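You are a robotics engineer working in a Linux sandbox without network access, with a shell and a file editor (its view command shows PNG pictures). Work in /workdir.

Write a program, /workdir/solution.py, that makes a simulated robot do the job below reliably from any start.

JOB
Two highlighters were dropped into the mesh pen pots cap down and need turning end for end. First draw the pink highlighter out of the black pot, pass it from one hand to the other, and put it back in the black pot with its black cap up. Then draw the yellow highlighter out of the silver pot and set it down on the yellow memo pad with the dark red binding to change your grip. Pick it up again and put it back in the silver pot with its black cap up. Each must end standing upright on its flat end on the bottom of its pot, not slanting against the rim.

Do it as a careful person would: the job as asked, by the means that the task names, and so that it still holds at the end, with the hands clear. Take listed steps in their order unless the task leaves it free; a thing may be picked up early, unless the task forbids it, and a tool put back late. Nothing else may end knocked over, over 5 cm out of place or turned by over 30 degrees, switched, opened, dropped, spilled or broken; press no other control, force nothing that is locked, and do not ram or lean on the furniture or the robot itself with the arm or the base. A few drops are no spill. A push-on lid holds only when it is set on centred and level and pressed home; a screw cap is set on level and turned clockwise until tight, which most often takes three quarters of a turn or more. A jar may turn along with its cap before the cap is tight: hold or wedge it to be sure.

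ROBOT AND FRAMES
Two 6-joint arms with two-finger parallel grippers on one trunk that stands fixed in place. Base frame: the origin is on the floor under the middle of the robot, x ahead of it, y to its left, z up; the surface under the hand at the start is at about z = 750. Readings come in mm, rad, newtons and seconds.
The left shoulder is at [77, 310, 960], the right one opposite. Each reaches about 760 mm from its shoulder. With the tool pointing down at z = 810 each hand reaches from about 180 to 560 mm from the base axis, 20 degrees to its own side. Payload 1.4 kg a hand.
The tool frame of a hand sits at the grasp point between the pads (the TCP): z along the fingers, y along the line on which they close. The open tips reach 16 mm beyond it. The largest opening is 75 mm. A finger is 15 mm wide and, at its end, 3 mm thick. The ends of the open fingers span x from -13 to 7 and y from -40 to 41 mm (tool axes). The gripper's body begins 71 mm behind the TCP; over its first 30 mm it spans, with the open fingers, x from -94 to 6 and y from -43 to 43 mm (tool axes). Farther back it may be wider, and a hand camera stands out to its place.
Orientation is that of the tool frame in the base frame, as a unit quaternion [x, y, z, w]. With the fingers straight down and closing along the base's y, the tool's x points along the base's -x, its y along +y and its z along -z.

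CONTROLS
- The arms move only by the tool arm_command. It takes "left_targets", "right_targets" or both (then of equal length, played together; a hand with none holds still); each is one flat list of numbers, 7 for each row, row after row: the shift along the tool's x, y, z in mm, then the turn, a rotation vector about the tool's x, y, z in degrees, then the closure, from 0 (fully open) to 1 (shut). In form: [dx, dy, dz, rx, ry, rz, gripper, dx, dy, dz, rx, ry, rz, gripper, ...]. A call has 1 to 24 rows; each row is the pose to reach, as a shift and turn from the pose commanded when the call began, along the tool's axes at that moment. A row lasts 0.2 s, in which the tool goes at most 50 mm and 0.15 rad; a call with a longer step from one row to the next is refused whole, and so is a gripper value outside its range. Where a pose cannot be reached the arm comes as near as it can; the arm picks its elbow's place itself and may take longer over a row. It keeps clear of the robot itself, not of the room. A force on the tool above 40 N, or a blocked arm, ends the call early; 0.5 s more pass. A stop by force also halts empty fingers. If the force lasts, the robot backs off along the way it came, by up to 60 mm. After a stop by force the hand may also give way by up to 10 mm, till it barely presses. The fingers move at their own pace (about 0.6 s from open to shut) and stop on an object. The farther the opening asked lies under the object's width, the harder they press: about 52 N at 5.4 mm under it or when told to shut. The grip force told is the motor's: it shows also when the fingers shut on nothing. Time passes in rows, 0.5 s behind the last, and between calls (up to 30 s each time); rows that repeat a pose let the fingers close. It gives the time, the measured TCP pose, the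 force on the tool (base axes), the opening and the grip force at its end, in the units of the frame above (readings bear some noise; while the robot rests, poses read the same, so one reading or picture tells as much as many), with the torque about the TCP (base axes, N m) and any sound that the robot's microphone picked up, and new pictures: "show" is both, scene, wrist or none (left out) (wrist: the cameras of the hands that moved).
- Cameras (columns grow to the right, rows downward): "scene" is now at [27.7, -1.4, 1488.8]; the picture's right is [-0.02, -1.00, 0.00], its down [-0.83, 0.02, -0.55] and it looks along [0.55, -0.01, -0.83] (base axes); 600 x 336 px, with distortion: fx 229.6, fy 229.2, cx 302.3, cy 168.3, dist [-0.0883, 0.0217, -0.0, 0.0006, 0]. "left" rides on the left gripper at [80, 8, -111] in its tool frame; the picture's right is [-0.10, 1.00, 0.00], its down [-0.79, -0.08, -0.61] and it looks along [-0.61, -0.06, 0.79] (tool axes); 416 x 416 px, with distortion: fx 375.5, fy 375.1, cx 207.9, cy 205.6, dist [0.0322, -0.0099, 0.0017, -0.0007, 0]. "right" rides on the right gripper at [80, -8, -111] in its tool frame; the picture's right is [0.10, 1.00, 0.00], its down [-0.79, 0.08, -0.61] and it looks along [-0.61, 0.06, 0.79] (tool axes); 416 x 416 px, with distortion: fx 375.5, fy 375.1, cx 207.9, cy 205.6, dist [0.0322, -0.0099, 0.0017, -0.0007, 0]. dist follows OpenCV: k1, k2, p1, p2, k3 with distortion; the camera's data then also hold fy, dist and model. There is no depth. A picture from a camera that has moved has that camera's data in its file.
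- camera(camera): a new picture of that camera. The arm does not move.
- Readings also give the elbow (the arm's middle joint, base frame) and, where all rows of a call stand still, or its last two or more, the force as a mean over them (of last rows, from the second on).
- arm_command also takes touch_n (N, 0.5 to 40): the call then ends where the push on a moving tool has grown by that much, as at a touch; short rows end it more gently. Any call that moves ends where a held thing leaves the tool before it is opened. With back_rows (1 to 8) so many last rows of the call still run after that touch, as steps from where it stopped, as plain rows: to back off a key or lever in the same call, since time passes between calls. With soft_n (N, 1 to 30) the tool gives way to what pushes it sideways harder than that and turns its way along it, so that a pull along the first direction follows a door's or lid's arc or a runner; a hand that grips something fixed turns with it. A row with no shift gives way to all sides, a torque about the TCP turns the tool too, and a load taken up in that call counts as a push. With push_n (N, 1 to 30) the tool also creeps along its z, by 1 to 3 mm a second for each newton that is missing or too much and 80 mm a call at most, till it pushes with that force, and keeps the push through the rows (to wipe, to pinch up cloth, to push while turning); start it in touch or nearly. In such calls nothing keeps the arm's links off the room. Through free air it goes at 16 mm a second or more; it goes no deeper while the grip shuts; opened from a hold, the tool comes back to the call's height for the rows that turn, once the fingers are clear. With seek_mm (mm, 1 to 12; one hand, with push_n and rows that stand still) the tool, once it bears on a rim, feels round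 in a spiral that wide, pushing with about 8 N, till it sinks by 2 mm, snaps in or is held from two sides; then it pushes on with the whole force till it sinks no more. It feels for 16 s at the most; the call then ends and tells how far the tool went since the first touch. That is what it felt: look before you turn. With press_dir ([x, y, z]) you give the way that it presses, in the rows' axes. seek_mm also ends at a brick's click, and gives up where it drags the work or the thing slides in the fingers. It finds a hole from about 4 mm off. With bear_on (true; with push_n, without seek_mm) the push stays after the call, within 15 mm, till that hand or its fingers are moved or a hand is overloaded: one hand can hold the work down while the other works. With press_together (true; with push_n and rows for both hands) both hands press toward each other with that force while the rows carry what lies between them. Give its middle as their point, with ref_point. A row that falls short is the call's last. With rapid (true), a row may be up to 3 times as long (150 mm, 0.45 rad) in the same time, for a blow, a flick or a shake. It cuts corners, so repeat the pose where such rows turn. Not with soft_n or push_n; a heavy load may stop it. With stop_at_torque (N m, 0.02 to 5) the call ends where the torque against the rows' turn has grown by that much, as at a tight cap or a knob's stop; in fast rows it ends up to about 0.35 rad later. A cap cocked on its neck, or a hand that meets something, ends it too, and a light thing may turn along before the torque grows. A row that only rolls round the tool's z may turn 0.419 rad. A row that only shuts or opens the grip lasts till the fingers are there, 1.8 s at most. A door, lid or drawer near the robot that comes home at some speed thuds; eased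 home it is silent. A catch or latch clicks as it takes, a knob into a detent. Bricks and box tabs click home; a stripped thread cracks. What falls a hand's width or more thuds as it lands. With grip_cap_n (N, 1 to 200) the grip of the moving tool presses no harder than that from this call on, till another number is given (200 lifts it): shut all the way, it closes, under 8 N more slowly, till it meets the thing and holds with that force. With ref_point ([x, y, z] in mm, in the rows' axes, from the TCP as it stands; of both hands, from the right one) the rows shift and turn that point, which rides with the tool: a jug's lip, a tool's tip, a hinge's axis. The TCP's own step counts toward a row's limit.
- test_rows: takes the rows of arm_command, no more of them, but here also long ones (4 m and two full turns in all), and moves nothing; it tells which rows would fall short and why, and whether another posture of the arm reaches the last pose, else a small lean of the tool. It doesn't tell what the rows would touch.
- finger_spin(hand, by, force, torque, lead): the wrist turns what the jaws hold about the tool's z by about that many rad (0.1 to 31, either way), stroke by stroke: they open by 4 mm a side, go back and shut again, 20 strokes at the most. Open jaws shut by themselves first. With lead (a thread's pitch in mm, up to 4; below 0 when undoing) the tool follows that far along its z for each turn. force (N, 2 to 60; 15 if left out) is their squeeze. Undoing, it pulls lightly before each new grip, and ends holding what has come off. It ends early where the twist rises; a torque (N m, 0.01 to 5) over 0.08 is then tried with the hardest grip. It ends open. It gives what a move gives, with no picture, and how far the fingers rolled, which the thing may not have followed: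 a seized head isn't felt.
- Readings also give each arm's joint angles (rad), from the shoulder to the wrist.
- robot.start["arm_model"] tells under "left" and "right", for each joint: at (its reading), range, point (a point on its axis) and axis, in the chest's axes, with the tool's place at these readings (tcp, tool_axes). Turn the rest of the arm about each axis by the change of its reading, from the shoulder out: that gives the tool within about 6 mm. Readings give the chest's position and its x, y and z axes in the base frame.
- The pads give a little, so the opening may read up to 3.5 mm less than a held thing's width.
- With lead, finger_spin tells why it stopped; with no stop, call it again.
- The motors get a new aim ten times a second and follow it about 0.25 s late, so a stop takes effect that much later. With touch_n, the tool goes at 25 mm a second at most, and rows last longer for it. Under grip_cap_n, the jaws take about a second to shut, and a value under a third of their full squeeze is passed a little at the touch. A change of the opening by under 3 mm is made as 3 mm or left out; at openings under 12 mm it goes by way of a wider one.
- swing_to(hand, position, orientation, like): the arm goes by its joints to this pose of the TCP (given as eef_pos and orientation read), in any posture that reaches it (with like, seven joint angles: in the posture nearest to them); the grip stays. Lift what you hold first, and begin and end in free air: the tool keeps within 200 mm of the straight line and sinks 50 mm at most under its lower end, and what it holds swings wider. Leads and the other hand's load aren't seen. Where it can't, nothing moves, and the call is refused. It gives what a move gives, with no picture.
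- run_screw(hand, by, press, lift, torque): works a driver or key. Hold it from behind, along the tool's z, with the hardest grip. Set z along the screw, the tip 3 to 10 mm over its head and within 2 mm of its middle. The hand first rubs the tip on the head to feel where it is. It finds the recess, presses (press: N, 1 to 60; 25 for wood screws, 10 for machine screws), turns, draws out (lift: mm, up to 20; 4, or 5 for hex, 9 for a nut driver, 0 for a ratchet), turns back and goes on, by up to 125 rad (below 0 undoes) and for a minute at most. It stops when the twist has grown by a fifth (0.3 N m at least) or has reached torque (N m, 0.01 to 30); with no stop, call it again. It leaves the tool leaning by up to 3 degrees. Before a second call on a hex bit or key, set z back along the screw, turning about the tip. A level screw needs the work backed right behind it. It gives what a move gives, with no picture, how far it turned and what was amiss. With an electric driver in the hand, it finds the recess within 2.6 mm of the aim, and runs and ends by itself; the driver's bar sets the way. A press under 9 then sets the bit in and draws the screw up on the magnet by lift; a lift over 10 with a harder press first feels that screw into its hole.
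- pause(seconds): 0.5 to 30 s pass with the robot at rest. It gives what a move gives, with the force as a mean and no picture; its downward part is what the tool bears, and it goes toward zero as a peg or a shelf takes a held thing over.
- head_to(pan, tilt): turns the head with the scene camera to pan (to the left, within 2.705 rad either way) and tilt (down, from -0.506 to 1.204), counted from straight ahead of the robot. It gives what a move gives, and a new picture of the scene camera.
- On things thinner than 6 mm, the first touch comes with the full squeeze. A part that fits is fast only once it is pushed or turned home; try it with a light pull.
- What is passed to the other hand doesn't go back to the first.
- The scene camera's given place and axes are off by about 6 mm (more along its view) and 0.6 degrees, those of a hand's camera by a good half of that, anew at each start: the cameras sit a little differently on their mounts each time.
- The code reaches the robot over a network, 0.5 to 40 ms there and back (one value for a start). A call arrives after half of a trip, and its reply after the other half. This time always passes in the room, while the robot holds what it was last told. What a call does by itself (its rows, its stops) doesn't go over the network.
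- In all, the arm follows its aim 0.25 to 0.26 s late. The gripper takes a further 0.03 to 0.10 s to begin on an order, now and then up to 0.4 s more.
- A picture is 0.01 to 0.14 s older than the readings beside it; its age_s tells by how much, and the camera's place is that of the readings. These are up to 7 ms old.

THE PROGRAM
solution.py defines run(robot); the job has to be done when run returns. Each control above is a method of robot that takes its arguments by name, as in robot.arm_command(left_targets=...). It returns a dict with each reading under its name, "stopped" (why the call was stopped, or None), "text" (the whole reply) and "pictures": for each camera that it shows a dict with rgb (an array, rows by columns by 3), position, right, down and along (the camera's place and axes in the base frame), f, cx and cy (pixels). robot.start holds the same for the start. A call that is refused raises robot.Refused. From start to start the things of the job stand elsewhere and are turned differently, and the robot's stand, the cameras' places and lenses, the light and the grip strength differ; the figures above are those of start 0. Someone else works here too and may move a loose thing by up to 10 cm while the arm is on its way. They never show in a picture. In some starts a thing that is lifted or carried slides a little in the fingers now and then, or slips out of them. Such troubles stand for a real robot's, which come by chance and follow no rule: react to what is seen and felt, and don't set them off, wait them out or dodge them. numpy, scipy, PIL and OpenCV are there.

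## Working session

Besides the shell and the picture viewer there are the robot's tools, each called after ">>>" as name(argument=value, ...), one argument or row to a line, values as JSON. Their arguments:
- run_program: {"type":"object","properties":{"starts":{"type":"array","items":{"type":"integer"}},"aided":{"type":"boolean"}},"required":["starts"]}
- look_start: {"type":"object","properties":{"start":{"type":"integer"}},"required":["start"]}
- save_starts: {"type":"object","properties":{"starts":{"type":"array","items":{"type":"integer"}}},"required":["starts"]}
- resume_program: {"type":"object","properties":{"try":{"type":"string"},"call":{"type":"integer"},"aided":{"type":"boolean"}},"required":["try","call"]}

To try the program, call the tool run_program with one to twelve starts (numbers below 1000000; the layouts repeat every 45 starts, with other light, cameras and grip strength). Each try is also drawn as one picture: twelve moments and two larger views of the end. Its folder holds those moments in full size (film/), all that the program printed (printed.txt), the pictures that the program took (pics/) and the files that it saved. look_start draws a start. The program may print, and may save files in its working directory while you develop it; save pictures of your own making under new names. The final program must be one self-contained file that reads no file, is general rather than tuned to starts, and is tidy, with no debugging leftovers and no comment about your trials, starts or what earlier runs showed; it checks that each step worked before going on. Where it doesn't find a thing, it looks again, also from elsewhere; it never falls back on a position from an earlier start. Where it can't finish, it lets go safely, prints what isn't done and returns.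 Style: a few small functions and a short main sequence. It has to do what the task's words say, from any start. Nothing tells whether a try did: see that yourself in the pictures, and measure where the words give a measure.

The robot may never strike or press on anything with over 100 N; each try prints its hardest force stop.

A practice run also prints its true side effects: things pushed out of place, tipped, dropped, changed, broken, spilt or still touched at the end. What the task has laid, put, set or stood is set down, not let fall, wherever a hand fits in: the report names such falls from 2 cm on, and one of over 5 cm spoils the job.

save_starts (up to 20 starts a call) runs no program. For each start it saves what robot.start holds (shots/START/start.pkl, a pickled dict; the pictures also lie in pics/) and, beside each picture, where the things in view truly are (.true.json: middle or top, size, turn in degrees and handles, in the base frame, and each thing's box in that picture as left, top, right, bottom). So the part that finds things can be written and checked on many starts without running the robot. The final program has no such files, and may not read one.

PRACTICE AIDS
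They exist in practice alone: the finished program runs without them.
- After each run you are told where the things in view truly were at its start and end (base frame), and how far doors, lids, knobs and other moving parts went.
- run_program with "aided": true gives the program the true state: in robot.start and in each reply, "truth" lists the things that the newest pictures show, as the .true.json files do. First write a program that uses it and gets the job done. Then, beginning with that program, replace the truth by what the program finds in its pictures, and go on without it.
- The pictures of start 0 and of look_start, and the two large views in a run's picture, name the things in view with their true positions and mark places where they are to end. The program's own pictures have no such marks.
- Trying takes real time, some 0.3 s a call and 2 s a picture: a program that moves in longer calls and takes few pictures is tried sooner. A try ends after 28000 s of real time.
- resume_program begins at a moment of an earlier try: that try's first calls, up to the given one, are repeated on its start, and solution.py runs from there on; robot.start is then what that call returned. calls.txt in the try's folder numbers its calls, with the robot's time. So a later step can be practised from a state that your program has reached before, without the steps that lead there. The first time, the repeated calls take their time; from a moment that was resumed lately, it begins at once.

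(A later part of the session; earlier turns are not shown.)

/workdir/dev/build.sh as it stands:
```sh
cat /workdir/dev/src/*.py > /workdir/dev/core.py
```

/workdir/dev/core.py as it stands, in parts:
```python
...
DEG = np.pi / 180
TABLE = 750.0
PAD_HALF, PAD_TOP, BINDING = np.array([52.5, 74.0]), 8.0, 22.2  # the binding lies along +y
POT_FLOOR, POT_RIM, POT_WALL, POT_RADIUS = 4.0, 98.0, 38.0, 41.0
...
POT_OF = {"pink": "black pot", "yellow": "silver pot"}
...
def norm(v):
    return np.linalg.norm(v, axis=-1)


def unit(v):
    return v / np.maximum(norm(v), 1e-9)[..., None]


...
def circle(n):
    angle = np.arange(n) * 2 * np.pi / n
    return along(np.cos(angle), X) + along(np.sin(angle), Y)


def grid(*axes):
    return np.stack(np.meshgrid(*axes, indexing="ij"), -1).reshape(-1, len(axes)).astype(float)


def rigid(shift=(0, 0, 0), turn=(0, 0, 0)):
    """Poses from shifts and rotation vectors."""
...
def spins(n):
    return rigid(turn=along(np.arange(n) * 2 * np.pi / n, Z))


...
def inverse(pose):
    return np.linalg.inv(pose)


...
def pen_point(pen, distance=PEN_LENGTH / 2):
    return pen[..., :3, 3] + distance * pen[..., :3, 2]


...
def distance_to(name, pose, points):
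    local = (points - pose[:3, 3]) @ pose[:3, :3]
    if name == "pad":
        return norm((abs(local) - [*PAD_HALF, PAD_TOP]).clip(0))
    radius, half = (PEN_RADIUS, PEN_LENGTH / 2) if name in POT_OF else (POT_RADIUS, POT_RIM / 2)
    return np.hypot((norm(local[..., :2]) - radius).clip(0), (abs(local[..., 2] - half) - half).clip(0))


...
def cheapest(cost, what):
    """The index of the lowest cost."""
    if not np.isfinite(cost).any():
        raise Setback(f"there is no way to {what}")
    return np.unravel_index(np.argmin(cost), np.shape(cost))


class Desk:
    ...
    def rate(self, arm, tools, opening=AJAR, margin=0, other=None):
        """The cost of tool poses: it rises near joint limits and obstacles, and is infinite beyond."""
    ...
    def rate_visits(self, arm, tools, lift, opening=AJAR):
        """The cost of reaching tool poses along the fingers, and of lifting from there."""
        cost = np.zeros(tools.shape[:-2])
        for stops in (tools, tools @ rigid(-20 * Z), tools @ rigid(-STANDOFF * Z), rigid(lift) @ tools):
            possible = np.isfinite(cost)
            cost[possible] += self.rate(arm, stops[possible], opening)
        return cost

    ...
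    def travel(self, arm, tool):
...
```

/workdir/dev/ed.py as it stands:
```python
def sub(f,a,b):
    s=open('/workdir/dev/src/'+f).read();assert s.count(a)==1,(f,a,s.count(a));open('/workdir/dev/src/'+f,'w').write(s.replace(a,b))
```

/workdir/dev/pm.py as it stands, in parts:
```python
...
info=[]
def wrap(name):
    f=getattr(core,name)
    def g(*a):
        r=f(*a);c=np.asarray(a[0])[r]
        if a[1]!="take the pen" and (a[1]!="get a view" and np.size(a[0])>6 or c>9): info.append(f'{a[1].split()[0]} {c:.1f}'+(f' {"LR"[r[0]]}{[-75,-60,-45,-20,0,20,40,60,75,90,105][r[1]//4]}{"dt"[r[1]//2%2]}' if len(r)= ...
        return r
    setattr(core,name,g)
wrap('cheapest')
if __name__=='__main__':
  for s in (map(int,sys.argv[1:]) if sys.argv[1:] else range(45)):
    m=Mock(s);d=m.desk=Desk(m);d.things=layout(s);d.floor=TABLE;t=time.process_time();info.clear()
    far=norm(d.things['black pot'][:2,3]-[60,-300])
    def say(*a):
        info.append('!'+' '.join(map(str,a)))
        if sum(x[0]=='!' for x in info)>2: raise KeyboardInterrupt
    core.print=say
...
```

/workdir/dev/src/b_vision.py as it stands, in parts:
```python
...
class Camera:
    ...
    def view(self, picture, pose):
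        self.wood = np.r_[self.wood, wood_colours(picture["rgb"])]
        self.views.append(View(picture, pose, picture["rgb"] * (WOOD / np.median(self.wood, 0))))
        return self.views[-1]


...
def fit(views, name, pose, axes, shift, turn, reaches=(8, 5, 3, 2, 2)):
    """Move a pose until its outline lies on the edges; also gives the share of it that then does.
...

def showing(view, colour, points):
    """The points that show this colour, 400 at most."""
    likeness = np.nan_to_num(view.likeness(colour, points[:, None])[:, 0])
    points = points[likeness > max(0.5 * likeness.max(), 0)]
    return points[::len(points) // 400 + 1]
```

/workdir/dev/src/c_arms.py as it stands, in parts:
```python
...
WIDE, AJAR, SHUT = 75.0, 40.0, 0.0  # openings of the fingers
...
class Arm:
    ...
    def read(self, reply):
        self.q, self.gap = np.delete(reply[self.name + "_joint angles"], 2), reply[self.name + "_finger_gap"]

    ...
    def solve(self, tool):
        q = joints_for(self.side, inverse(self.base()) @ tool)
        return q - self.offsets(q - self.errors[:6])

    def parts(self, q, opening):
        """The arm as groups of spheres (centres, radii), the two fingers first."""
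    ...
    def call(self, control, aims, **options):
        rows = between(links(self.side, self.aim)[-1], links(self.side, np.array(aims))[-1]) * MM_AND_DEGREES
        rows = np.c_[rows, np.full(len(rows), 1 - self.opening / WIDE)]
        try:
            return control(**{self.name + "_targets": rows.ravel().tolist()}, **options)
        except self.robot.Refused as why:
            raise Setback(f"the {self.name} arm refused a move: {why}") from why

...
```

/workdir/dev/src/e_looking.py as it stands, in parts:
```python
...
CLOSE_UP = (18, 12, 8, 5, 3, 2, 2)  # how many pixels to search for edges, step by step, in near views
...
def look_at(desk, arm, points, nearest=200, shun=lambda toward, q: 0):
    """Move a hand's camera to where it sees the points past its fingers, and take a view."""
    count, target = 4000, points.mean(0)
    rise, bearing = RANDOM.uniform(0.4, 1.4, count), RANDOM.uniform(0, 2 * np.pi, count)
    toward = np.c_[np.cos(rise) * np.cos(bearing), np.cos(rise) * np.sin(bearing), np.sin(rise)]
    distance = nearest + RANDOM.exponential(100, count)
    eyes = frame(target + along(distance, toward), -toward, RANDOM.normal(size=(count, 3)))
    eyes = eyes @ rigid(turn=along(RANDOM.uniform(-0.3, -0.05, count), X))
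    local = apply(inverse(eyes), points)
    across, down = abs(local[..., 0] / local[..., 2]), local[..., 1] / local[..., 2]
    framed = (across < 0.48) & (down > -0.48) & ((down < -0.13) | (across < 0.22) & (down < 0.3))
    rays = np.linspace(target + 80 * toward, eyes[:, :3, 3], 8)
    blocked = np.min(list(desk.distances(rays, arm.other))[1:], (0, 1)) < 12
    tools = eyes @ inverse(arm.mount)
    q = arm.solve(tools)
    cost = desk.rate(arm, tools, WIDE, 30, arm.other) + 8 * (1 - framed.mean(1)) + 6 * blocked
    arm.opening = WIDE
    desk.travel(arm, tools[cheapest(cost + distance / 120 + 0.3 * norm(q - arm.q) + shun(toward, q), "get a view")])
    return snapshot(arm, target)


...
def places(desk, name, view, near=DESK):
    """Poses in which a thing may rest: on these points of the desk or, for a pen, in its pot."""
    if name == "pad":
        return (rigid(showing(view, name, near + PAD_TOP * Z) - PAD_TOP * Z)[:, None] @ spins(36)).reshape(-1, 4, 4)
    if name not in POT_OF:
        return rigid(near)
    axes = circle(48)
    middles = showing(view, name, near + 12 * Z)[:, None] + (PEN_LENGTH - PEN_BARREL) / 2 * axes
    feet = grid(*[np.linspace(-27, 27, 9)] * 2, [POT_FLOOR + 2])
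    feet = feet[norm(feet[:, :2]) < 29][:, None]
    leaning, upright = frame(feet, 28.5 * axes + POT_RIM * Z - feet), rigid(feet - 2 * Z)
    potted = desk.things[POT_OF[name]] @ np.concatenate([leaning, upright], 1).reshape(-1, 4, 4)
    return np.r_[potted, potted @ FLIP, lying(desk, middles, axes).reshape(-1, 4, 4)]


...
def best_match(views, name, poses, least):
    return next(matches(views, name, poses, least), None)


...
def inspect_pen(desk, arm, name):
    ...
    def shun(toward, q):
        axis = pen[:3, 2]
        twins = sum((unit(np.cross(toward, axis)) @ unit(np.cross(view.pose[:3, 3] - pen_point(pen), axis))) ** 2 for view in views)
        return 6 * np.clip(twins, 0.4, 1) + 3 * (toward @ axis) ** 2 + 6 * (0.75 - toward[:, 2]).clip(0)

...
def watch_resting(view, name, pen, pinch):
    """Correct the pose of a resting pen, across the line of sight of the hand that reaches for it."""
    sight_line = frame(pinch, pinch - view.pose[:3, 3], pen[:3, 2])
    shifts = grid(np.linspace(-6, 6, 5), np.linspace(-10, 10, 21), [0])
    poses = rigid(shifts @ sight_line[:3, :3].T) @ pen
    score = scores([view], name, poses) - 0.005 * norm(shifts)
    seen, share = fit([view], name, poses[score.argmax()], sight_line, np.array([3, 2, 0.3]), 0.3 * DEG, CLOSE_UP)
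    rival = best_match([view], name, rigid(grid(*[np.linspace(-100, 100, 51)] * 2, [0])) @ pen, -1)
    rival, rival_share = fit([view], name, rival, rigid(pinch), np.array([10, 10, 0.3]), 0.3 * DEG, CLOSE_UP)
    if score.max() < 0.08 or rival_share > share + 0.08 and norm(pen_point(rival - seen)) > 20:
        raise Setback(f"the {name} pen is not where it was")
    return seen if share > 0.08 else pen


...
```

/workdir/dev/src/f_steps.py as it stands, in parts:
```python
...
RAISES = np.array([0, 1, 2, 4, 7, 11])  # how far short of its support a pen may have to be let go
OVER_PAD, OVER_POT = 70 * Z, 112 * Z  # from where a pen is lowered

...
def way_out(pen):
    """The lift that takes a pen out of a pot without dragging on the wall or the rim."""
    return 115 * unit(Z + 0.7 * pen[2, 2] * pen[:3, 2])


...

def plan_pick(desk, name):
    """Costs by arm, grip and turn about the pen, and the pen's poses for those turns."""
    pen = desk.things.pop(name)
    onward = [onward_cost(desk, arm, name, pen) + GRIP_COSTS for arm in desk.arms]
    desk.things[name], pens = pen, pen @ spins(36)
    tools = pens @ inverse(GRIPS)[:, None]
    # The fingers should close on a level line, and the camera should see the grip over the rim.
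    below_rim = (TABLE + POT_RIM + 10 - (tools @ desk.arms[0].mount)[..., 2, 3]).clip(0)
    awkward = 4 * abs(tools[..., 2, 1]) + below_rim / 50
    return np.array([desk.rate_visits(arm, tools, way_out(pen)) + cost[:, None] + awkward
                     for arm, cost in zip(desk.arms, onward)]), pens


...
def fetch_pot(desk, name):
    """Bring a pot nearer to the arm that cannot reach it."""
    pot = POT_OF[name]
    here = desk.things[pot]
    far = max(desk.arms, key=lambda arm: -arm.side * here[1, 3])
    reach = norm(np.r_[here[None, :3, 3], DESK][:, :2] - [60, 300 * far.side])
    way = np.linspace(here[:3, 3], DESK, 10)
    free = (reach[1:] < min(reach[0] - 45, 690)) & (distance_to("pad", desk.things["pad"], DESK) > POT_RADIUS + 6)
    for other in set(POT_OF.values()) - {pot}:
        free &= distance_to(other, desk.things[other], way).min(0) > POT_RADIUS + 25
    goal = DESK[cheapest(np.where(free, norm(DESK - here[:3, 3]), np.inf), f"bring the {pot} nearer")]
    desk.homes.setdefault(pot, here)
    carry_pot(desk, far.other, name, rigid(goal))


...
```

```bash
cd /workdir/dev && cat > e1.py <<'EOF'
from ed import sub
sub('src/c_arms.py','''        rows = np.c_[rows, np.full(len(rows), 1 - self.opening / WIDE)]
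''','''        for before, turn in zip(rows[:, 3:], rows[1:, 3:]):
            turn -= 360 * unit(turn) * (turn @ before < -1e4)  # carry on past half a turn
        rows = np.c_[rows, np.full(len(rows), 1 - self.opening / WIDE)]
''')
sub('src/b_vision.py','''def showing(view, colour, points):
    """The points that show this colour, 400 at most."""
    likeness = np.nan_to_num(view.likeness(colour, points[:, None])[:, 0])
''','''def showing(view, colour, points, radius=0):
    """The points that show this colour around them, 400 at most."""
    likeness = np.nan_to_num(view.likeness(colour, points[:, None] + radius * circle(8))).mean(1)
''')
sub('src/e_looking.py','''        return (rigid(showing(view, name, near + PAD_TOP * Z) - PAD_TOP * Z)[:, None] @ spins(36)).reshape(-1, 4, 4)
''','''        middles = showing(view, name, near + PAD_TOP * Z, 38) - PAD_TOP * Z
        return (rigid(middles)[:, None] @ spins(36)).reshape(-1, 4, 4)
''')
sub('src/e_looking.py','''    rival = best_match([view], name, rigid(grid(*[np.linspace(-100, 100, 51)] * 2, [0])) @ pen, -1)
    rival, rival_share = fit([view], name, rival, rigid(pinch), np.array([10, 10, 0.3]), 0.3 * DEG, CLOSE_UP)
    if score.max() < 0.08 or rival_share > share + 0.08 and norm(pen_point(rival - seen)) > 20:
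''','''    by_width, _ = fit([view], name, seen, sight_line, np.array([3, 2, 40]), 0.3 * DEG, CLOSE_UP[1:])
    farther = pen_point(by_width - seen) @ sight_line[:3, 2]  # shading makes a pen look thin, and so far
    if score.max() < 0.08 or not -14 < farther < 38:
''')
sub('src/e_looking.py','''    desk.travel(arm, tools[cheapest(cost + distance / 120 + 0.3 * norm(q - arm.q) + shun(toward, q), "get a view")])
''','''    cost += distance / 120 + 6 * (0.7 - toward[:, 2]).clip(0) + 0.3 * norm(q - arm.q) + shun(toward, q)
    desk.travel(arm, tools[cheapest(cost, "get a view")])
''')
sub('src/e_looking.py','''    cost = desk.rate(arm, tools, WIDE, 30, arm.other) + 8 * (1 - framed.mean(1)) + 6 * blocked
    arm.opening = WIDE
''','''    arm.opening = WIDE
    cost = desk.rate(arm, tools, WIDE, 30, arm.other) + 8 * (1 - framed.mean(1)) + 6 * blocked
''')
sub('src/e_looking.py',''' + 3 * (toward @ axis) ** 2 + 6 * (0.75 - toward[:, 2]).clip(0)''',''' + 3 * (toward @ axis) ** 2''')
sub('src/f_steps.py','''def plan_pick(desk, name):
''','''def pick_risk(desk, arm, tools):
    """The cost of what makes a grip unsure: a slant, a poor view, a pot close by, a long reach."""
    below_rim = (TABLE + POT_RIM + 10 - (tools @ arm.mount)[..., 2, 3]).clip(0)
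    fingers, radii = (np.concatenate(part, axis) for part, axis in zip(zip(*arm.parts(arm.solve(tools), AJAR)[:2]), (-2, 0)))
    room = np.min([(distance_to(pot, desk.things[pot], fingers) - radii).min(-1) for pot in POT_OF.values()], 0)
    reach = norm(tools[..., :2, 3] - [60, 300 * arm.side])
    stretch = np.where(reach < STEADY_REACH, (reach - 600).clip(0) / 30, np.inf)
    return 2 * abs(tools[..., 2, 1]) + below_rim / 50 + 12 * np.exp(-room.clip(0) / 2.5) + stretch


def plan_pick(desk, name):
''')
sub('src/f_steps.py','''    # The fingers should close on a level line, and the camera should see the grip over the rim.
    below_rim = (TABLE + POT_RIM + 10 - (tools @ desk.arms[0].mount)[..., 2, 3]).clip(0)
    awkward = 4 * abs(tools[..., 2, 1]) + below_rim / 50
    return np.array([desk.rate_visits(arm, tools, way_out(pen)) + cost[:, None] + awkward
''','''    return np.array([desk.rate_visits(arm, tools, way_out(pen)) + pick_risk(desk, arm, tools) + cost[:, None]
''')
sub('src/f_steps.py','''OVER_PAD, OVER_POT =''','''STEADY_REACH = 710.0  # farther from its shoulder, a hand is too jerky to grip beside a rim
OVER_PAD, OVER_POT =''')
sub('src/f_steps.py','min(reach[0] - 45, 690)','min(reach[0], STEADY_REACH) - 45')
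EOF
python3 e1.py; sh build.sh
python3 - <<'EOF'
import re
s=open('pm.py').read()
s=s.replace("wrap('cheapest')","""wrap('cheapest')
_co=core.close_on
def co(d,arm,pen,g,o):
    t=pen@inverse(g);P=arm.parts(arm.solve(t),AJAR)[:2]
    r=min((distance_to(p,d.things[p],c)-rr).min() for c,rr in P for p in POT_OF.values())
    if r<20: info.append(f'room {r:.1f} reach {norm(t[:2,3]-[60,300*arm.side]):.0f}')
    return _co(d,arm,pen,g,o)
core.close_on=co""")
open('pm.py','w').write(s)
EOF
(OMP_NUM_THREADS=1 python3 pm.py $(seq 0 22) > /tmp/a.txt &  OMP_NUM_THREADS=1 python3 pm.py $(seq 23 44) > /tmp/b.txt; wait); cat /tmp/a.txt /tmp/b.txt | sed 's/ | / /g; s/ t=.*//' | cut -c1-200
```

```text
0 574 grip 1.8 L75d room 1.9 reach 462 pass 6.6 3 grip 12.8 L105t room 2.7 reach 597 grip 5.2 R-60t room 15.7 reach 383 4
1 588 grip 1.1 L75d room 2.6 reach 459 pass 7.2 3 grip 10.2 L105t room 5.2 reach 609 grip 3.3 L75t 4
2 705 grip 1.3 L75d room 2.6 reach 490 pass 7.1 3 grip 9.0 R-60t room 1.4 reach 512 grip 2.8 L75t 4
3 755 grip 6.4 L75d room 4.2 reach 557 pass 11.5 3 grip 6.1 L90t room 4.5 reach 594 grip 2.8 L75t 4
4 634 grip 2.1 L-20t room 5.7 reach 338 pass 5.4 3 grip 11.1 R-60t room 5.0 reach 400 grip 4.4 L75t 4
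5 579 grip 1.3 R90d room 3.8 reach 607 pass 6.2 3 grip 6.5 R90t room 4.5 reach 404 grip 3.3 R60t 4
6 650 grip 1.1 L75d room 2.6 reach 449 pass 7.0 3 grip 9.1 R-60t room 3.6 reach 387 grip 3.1 L60t 4
7 632 grip 2.0 L60d room 2.3 reach 446 pass 6.4 3 grip 8.2 L105d room 4.7 reach 573 grip 2.7 L75t 4
8 787 grip 6.0 R75t room 8.5 reach 761 pass 6.0 3 grip 8.0 L75t room 4.9 reach 570 grip 2.9 L75t 4
9 657 grip 1.9 L0t room 4.6 reach 439 pass 5.9 3 grip 10.5 L105t room 4.0 reach 634 grip 2.9 L60d room 19.6 reach 391 4
10 643 grip 1.1 L75d room 2.6 reach 459 pass 6.3 3 grip 11.2 L105t room 5.2 reach 599 grip 3.2 L75t 4
11 708 grip 2.2 R40d room 2.5 reach 677 pass 6.7 3 grip 6.3 L90t room 4.5 reach 600 grip 3.2 L60t 4
12 733 grip 1.7 L75d room 2.6 reach 511 pass 10.3 3 grip 5.8 L90t room 3.7 reach 598 grip 2.6 L75t 4
13 576 grip 1.0 L75d room 2.6 reach 515 pass 6.9 3 grip 5.9 L90t room 4.5 reach 612 grip 2.8 L75t 4
14 522 grip 1.9 L0t room 4.6 reach 432 pass 6.6 3 grip 10.9 L60t room 5.3 reach 550 grip 6.3 R-60t 4
15 633 grip 1.2 L90d room 3.8 reach 542 pass 6.9 3 grip 7.0 L75t room 4.2 reach 580 grip 2.7 L75t 4
16 742 grip 2.1 R40d room 2.5 reach 704 pass 7.3 3 grip 5.4 L90t room 4.5 reach 562 grip 2.8 L75t 4
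17 657 grip 1.9 L75d room 3.2 reach 485 pass 6.9 3 grip 6.7 L105t room 5.2 reach 599 grip 2.7 L75t 4
18 655 grip 1.1 L75d room 2.6 reach 488 pass 6.6 3 grip 10.2 R60t room 6.5 reach 444 grip 4.7 R75t 4
19 631 grip 1.2 L75d room 2.6 reach 424 pass 6.9 3 grip 9.1 L105t room 5.2 reach 568 grip 1.7 L75d 4
20 629 grip 1.1 L75d room 2.6 reach 488 pass 6.8 3 grip 7.8 R-60t room 5.0 reach 419 grip 2.5 L60t 4
21 704 grip 2.1 L60d room 2.3 reach 424 pass 9.0 3 grip 6.5 L90t room 4.5 reach 563 grip 3.4 L75t 4
22 710 grip 2.1 L60d room 2.3 reach 463 pass 8.0 3 grip 7.0 L90t room 4.5 reach 514 grip 3.7 L75t 4
23 571 grip 2.0 R20t room 4.3 reach 534 pass 6.6 3 grip 8.3 L60t room 5.3 reach 548 grip 4.0 L75t 4
24 657 grip 1.9 L0t room 4.6 reach 443 pass 6.1 3 grip 5.4 L90t room 4.5 reach 600 grip 2.5 L60t 4
25 630 grip 2.3 R105d room 4.7 reach 656 pass 8.0 3 grip 9.1 L90t room 4.5 reach 514 grip 2.7 L60t 4
26 625 grip 2.4 L0t room 4.6 reach 452 pass 6.1 3 grip 10.0 R60t room 8.1 reach 426 grip 4.2 R75t 4
27 657 grip 1.9 L0t room 4.6 reach 403 pass 6.2 3 grip 6.3 L90t room 4.5 reach 600 grip 3.0 L75t 4
28 740 grip 3.6 L75d room 3.2 reach 512 pass 9.2 3 grip 5.6 L90t room 4.5 reach 574 grip 2.7 L60t 4
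29 657 grip 1.1 L75d room 2.6 reach 511 pass 6.5 3 grip 6.3 L90t room 4.5 reach 530 grip 2.9 L60t room 17.9 reach 366 4
30 645 grip 1.8 L0t room 4.6 reach 467 pass 6.0 3 grip 6.3 L90t room 3.7 reach 598 grip 2.7 L60t 4
31 679 grip 1.1 L75d room 2.6 reach 473 pass 6.9 3 grip 5.9 L90t room 4.5 reach 600 grip 2.9 L75t 4
32 763 grip 3.9 R60d room 5.6 reach 738 pass 6.6 3 grip 6.5 L90t room 3.7 reach 648 grip 2.7 L75t 4
33 657 grip 1.9 L0t room 4.6 reach 400 pass 5.9 3 grip 5.7 L90t room 4.5 reach 600 grip 2.6 L75t 4
34 750 grip 2.0 R40d room 2.5 reach 712 pass 6.9 get 12.7 3 grip 21.7 R-45t room 3.6 reach 474 grip 16.5 L-60t pass 5.6 5
35 657 grip 1.2 L75d room 2.6 reach 499 3 grip 8.5 L105t room 5.2 reach 609 grip 2.7 L60t 4
36 648 grip 1.9 R20t room 4.3 reach 606 pass 6.1 3 grip 7.2 L75t room 3.3 reach 545 grip 2.6 L60t 4
37 552 grip 2.4 R75d room 1.9 reach 579 pass 6.1 3 grip 7.1 R90t room 4.5 reach 466 grip 3.2 R60t 4
38 719 grip 1.3 L75d room 2.6 reach 496 pass 7.0 3 grip 9.7 L105t room 4.0 reach 589 grip 2.7 L60t 4
39 657 grip 1.0 L75d room 2.6 reach 511 pass 7.1 3 grip 21.8 R-45t room 3.6 reach 474 grip 16.5 L-60t pass 5.4 5
40 676 grip 1.9 L0t room 4.6 reach 452 pass 6.3 3 grip 6.1 L90t room 4.5 reach 608 grip 2.9 L75t 4
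41 747 bring 58.6 carry 0.7 grip 4.2 R105d room 1.5 reach 709 pass 7.8 5 grip 6.1 L90t room 3.7 reach 579 grip 2.8 L75t 4
42 647 grip 1.1 L75d room 2.6 reach 505 pass 6.6 3 grip 6.9 L105t room 5.2 reach 599 grip 2.8 L75t 4
43 581 grip 1.3 R90d room 3.8 reach 613 pass 5.9 3 grip 8.8 R-45t room 3.6 reach 382 grip 2.6 L60t 4
44 581 grip 2.1 R90d room 3.4 reach 601 pass 6.3 3 grip 10.6 L75t room 3.1 reach 518 grip 7.3 R-60t 4Traceback (most recent call last):
  File "/workdir/dev/e1.py", line 2, in <module>
    sub('src/c_arms.py','''        rows = np.c_[rows, np.full(len(rows), 1 - self.opening / WIDE)]
    ~~~^^^^^^^^^^^^^^^^^^^^^^^^^^^^^^^^^^^^^^^^^^^^^^^^^^^^^^^^^^^^^^^^^^^^^^^^^^^^^^^^^^^^^^^^^^^
    ''','''        for before, turn in zip(rows[:, 3:], rows[1:, 3:]):
    ^^^^^^^^^^^^^^^^^^^^^^^^^^^^^^^^^^^^^^^^^^^^^^^^^^^^^^^^^^^^^^^^^^
                turn -= 360 * unit(turn) * (turn @ before < -1e4)  # carry on past half a turn
                ^^^^^^^^^^^^^^^^^^^^^^^^^^^^^^^^^^^^^^^^^^^^^^^^^^^^^^^^^^^^^^^^^^^^^^^^^^^^^^
            rows = np.c_[rows, np.full(len(rows), 1 - self.opening / WIDE)]
            ^^^^^^^^^^^^^^^^^^^^^^^^^^^^^^^^^^^^^^^^^^^^^^^^^^^^^^^^^^^^^^^
    ''')
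    ^^^^
  File "/workdir/dev/ed.py", line 2, in sub
    s=open('/workdir/dev/src/'+f).read();assert s.count(a)==1,(f,a,s.count(a));open('/workdir/dev/src/'+f,'w').write(s.replace(a,b))
      ~~~~^^^^^^^^^^^^^^^^^^^^^^^
FileNotFoundError: [Errno 2] No such file or directory: '/workdir/dev/src/src/c_arms.py'
```

```bash
cd /workdir/dev && sed -i "s#sub('src/#sub('#" e1.py && python3 e1.py && sh build.sh && cat > pmall.sh <<'EOF'
(OMP_NUM_THREADS=1 python3 pm.py $(seq 0 22) > /tmp/a.txt &  OMP_NUM_THREADS=1 python3 pm.py $(seq 23 44) > /tmp/b.txt; wait); cat /tmp/a.txt /tmp/b.txt | sed 's/ | / /g; s/ t=.*//;s/grip //g;s/room/r/g;s/reach //g' | cut -c1-200
EOF
sh pmall.sh
```

```text
0 574 2.4 L60d r 7.3 461 pass 6.4 3 16.5 L105t r 2.7 597 5.3 R-60t r 15.7 383 4
1 588 2.3 R60d r 7.7 588 pass 6.7 3 12.0 L105t r 5.2 609 3.3 L75t 4
2 705 2.5 L60d r 7.3 490 pass 7.0 3 10.5 L60t r 7.0 507 2.9 L75t 4
3 755 6.5 L60d r 7.7 556 pass 11.1 3 8.0 L90t r 4.5 594 2.8 L75t 4
4 634 3.3 L-20t r 5.7 338 pass 5.9 3 12.7 R-60t r 5.0 400 4.4 L75t 4
5 579 2.7 L60d r 7.3 417 pass 7.5 3 8.5 R90t r 4.5 404 3.3 R60t 4
6 650 2.9 L60d r 6.4 450 pass 7.5 3 10.9 R-45t r 5.3 388 3.1 L60t 4
7 632 2.5 L60d r 7.3 445 pass 7.5 3 10.0 L105t r 5.2 568 2.7 L75t 4
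8 787 bring 159.3 carry 0.9 4.6 R75d r 7.6 648 pass 6.5 5 8.0 L60t r 8.5 568 3.0 L75t 4
9 657 3.0 L0t r 9.3 439 pass 5.8 3 13.3 L105t r 5.2 636 2.9 L60d r 19.6 391 4
10 643 3.2 L75d r 6.3 460 3 12.7 L105t r 5.2 599 2.9 L60t 4
11 708 2.6 L60d r 7.3 453 pass 7.2 3 8.3 L90t r 4.5 600 3.2 L60t 4
12 733 3.2 L60d r 6.4 511 pass 7.6 3 7.3 L75t r 7.4 597 2.6 L75t 4
13 576 2.8 L75d r 6.3 515 pass 6.3 3 8.2 L90t r 4.5 612 2.8 L75t 4
14 522 2.6 R60d r 6.4 508 pass 7.2 3 11.2 L60t r 6.5 549 6.3 R-60t 4
15 633 2.5 L75d r 7.6 542 pass 6.9 3 7.2 L75t r 7.4 577 2.7 L75t 4
16 742 4.8 L20t r 8.8 457 pass 7.7 3 7.4 L90t r 4.5 562 2.8 L75t 4
17 657 2.3 L60d r 7.3 484 pass 8.4 3 8.2 L105t r 5.2 599 2.7 L75t 4
18 655 2.4 L60d r 7.3 488 pass 6.8 3 9.8 R75t r 7.4 443 3.0 R60t 4
19 631 3.3 L75d r 6.3 425 pass 6.9 3 10.6 L105t r 5.2 568 1.7 L75d 4
20 629 2.4 L60d r 7.3 488 pass 6.5 3 8.9 L60t r 7.8 532 2.9 L75t 4
21 704 2.9 L60d r 6.4 423 pass 7.5 3 8.5 L90t r 4.5 563 3.4 L75t 4
22 710 2.6 L60d r 7.3 462 pass 6.5 3 8.9 L90t r 4.5 514 3.7 L75t 4
23 571 2.6 L60d r 7.7 469 pass 6.4 3 8.1 L60t r 8.1 545 4.0 L75t 4
24 657 3.0 L0t r 9.3 443 pass 6.0 3 7.4 L90t r 4.5 600 2.5 L60t 4
25 630 3.1 L60d r 6.4 370 pass 6.9 3 11.0 L90t r 4.5 514 2.7 L60t 4
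26 625 2.5 L60d r 7.3 452 pass 6.6 3 9.5 R60t r 8.1 426 4.2 R75t 4
27 657 3.1 L-20t r 8.7 404 pass 5.9 3 8.3 L90t r 4.5 600 3.0 L75t 4
28 740 4.0 L60d r 7.3 512 pass 8.4 3 7.6 L90t r 4.5 574 2.7 L60t 4
29 657 3.2 L75d r 6.3 511 pass 6.3 3 8.2 L105t r 5.2 529 2.6 L60t 4
30 645 3.1 L0t r 8.9 467 pass 6.6 3 8.4 L90t r 6.5 595 2.7 L60t 4
31 679 3.0 L75d r 6.3 473 pass 7.1 3 7.9 L90t r 4.5 600 2.9 L75t 4
32 763 6.3 L60d r 7.7 542 pass 10.5 3 9.7 L105t r 5.2 647 2.7 L75t 4
33 657 3.0 L0t r 9.3 400 pass 6.1 3 7.7 L90t r 4.5 600 2.6 L75t 4
34 750 6.1 L40d r 6.0 475 pass 9.7 3 23.0 L75t r 7.4 597 15.3 L60t pass 7.4 5
35 657 2.3 L60d r 7.3 498 pass 7.0 3 10.3 L105t r 5.2 609 2.7 L60t 4
36 648 2.4 L60d r 7.3 484 pass 6.9 3 7.7 L75t r 7.4 540 2.6 L60t 4
37 552 2.7 L60d r 7.3 430 pass 6.6 3 9.0 R90t r 4.5 466 3.2 R60t 4
38 719 3.1 L60d r 6.4 496 pass 7.0 3 10.9 R60d r 7.3 427 4.2 R75t 4
39 657 3.3 L75d r 6.3 512 pass 6.0 3 23.7 R-45t r 4.7 472 16.5 L-60t pass 5.5 5
40 676 3.0 L0t r 9.3 451 pass 6.1 3 8.2 L105t r 5.2 606 2.9 L75t 4
41 747 bring 83.6 carry 0.7 7.7 R90d r 4.5 684 pass 6.2 5 7.8 L75t r 7.4 577 3.0 L75t 4
42 647 2.5 L75d r 7.6 505 pass 7.0 3 8.4 L105t r 5.2 599 2.8 L75t 4
43 581 2.6 L60d r 7.3 431 pass 7.3 3 9.1 L60t r 8.1 495 3.8 L75t 4
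44 581 2.9 L60d r 7.3 379 pass 7.4 3 12.3 L75t r 6.1 514 7.3 R-60t 4
```

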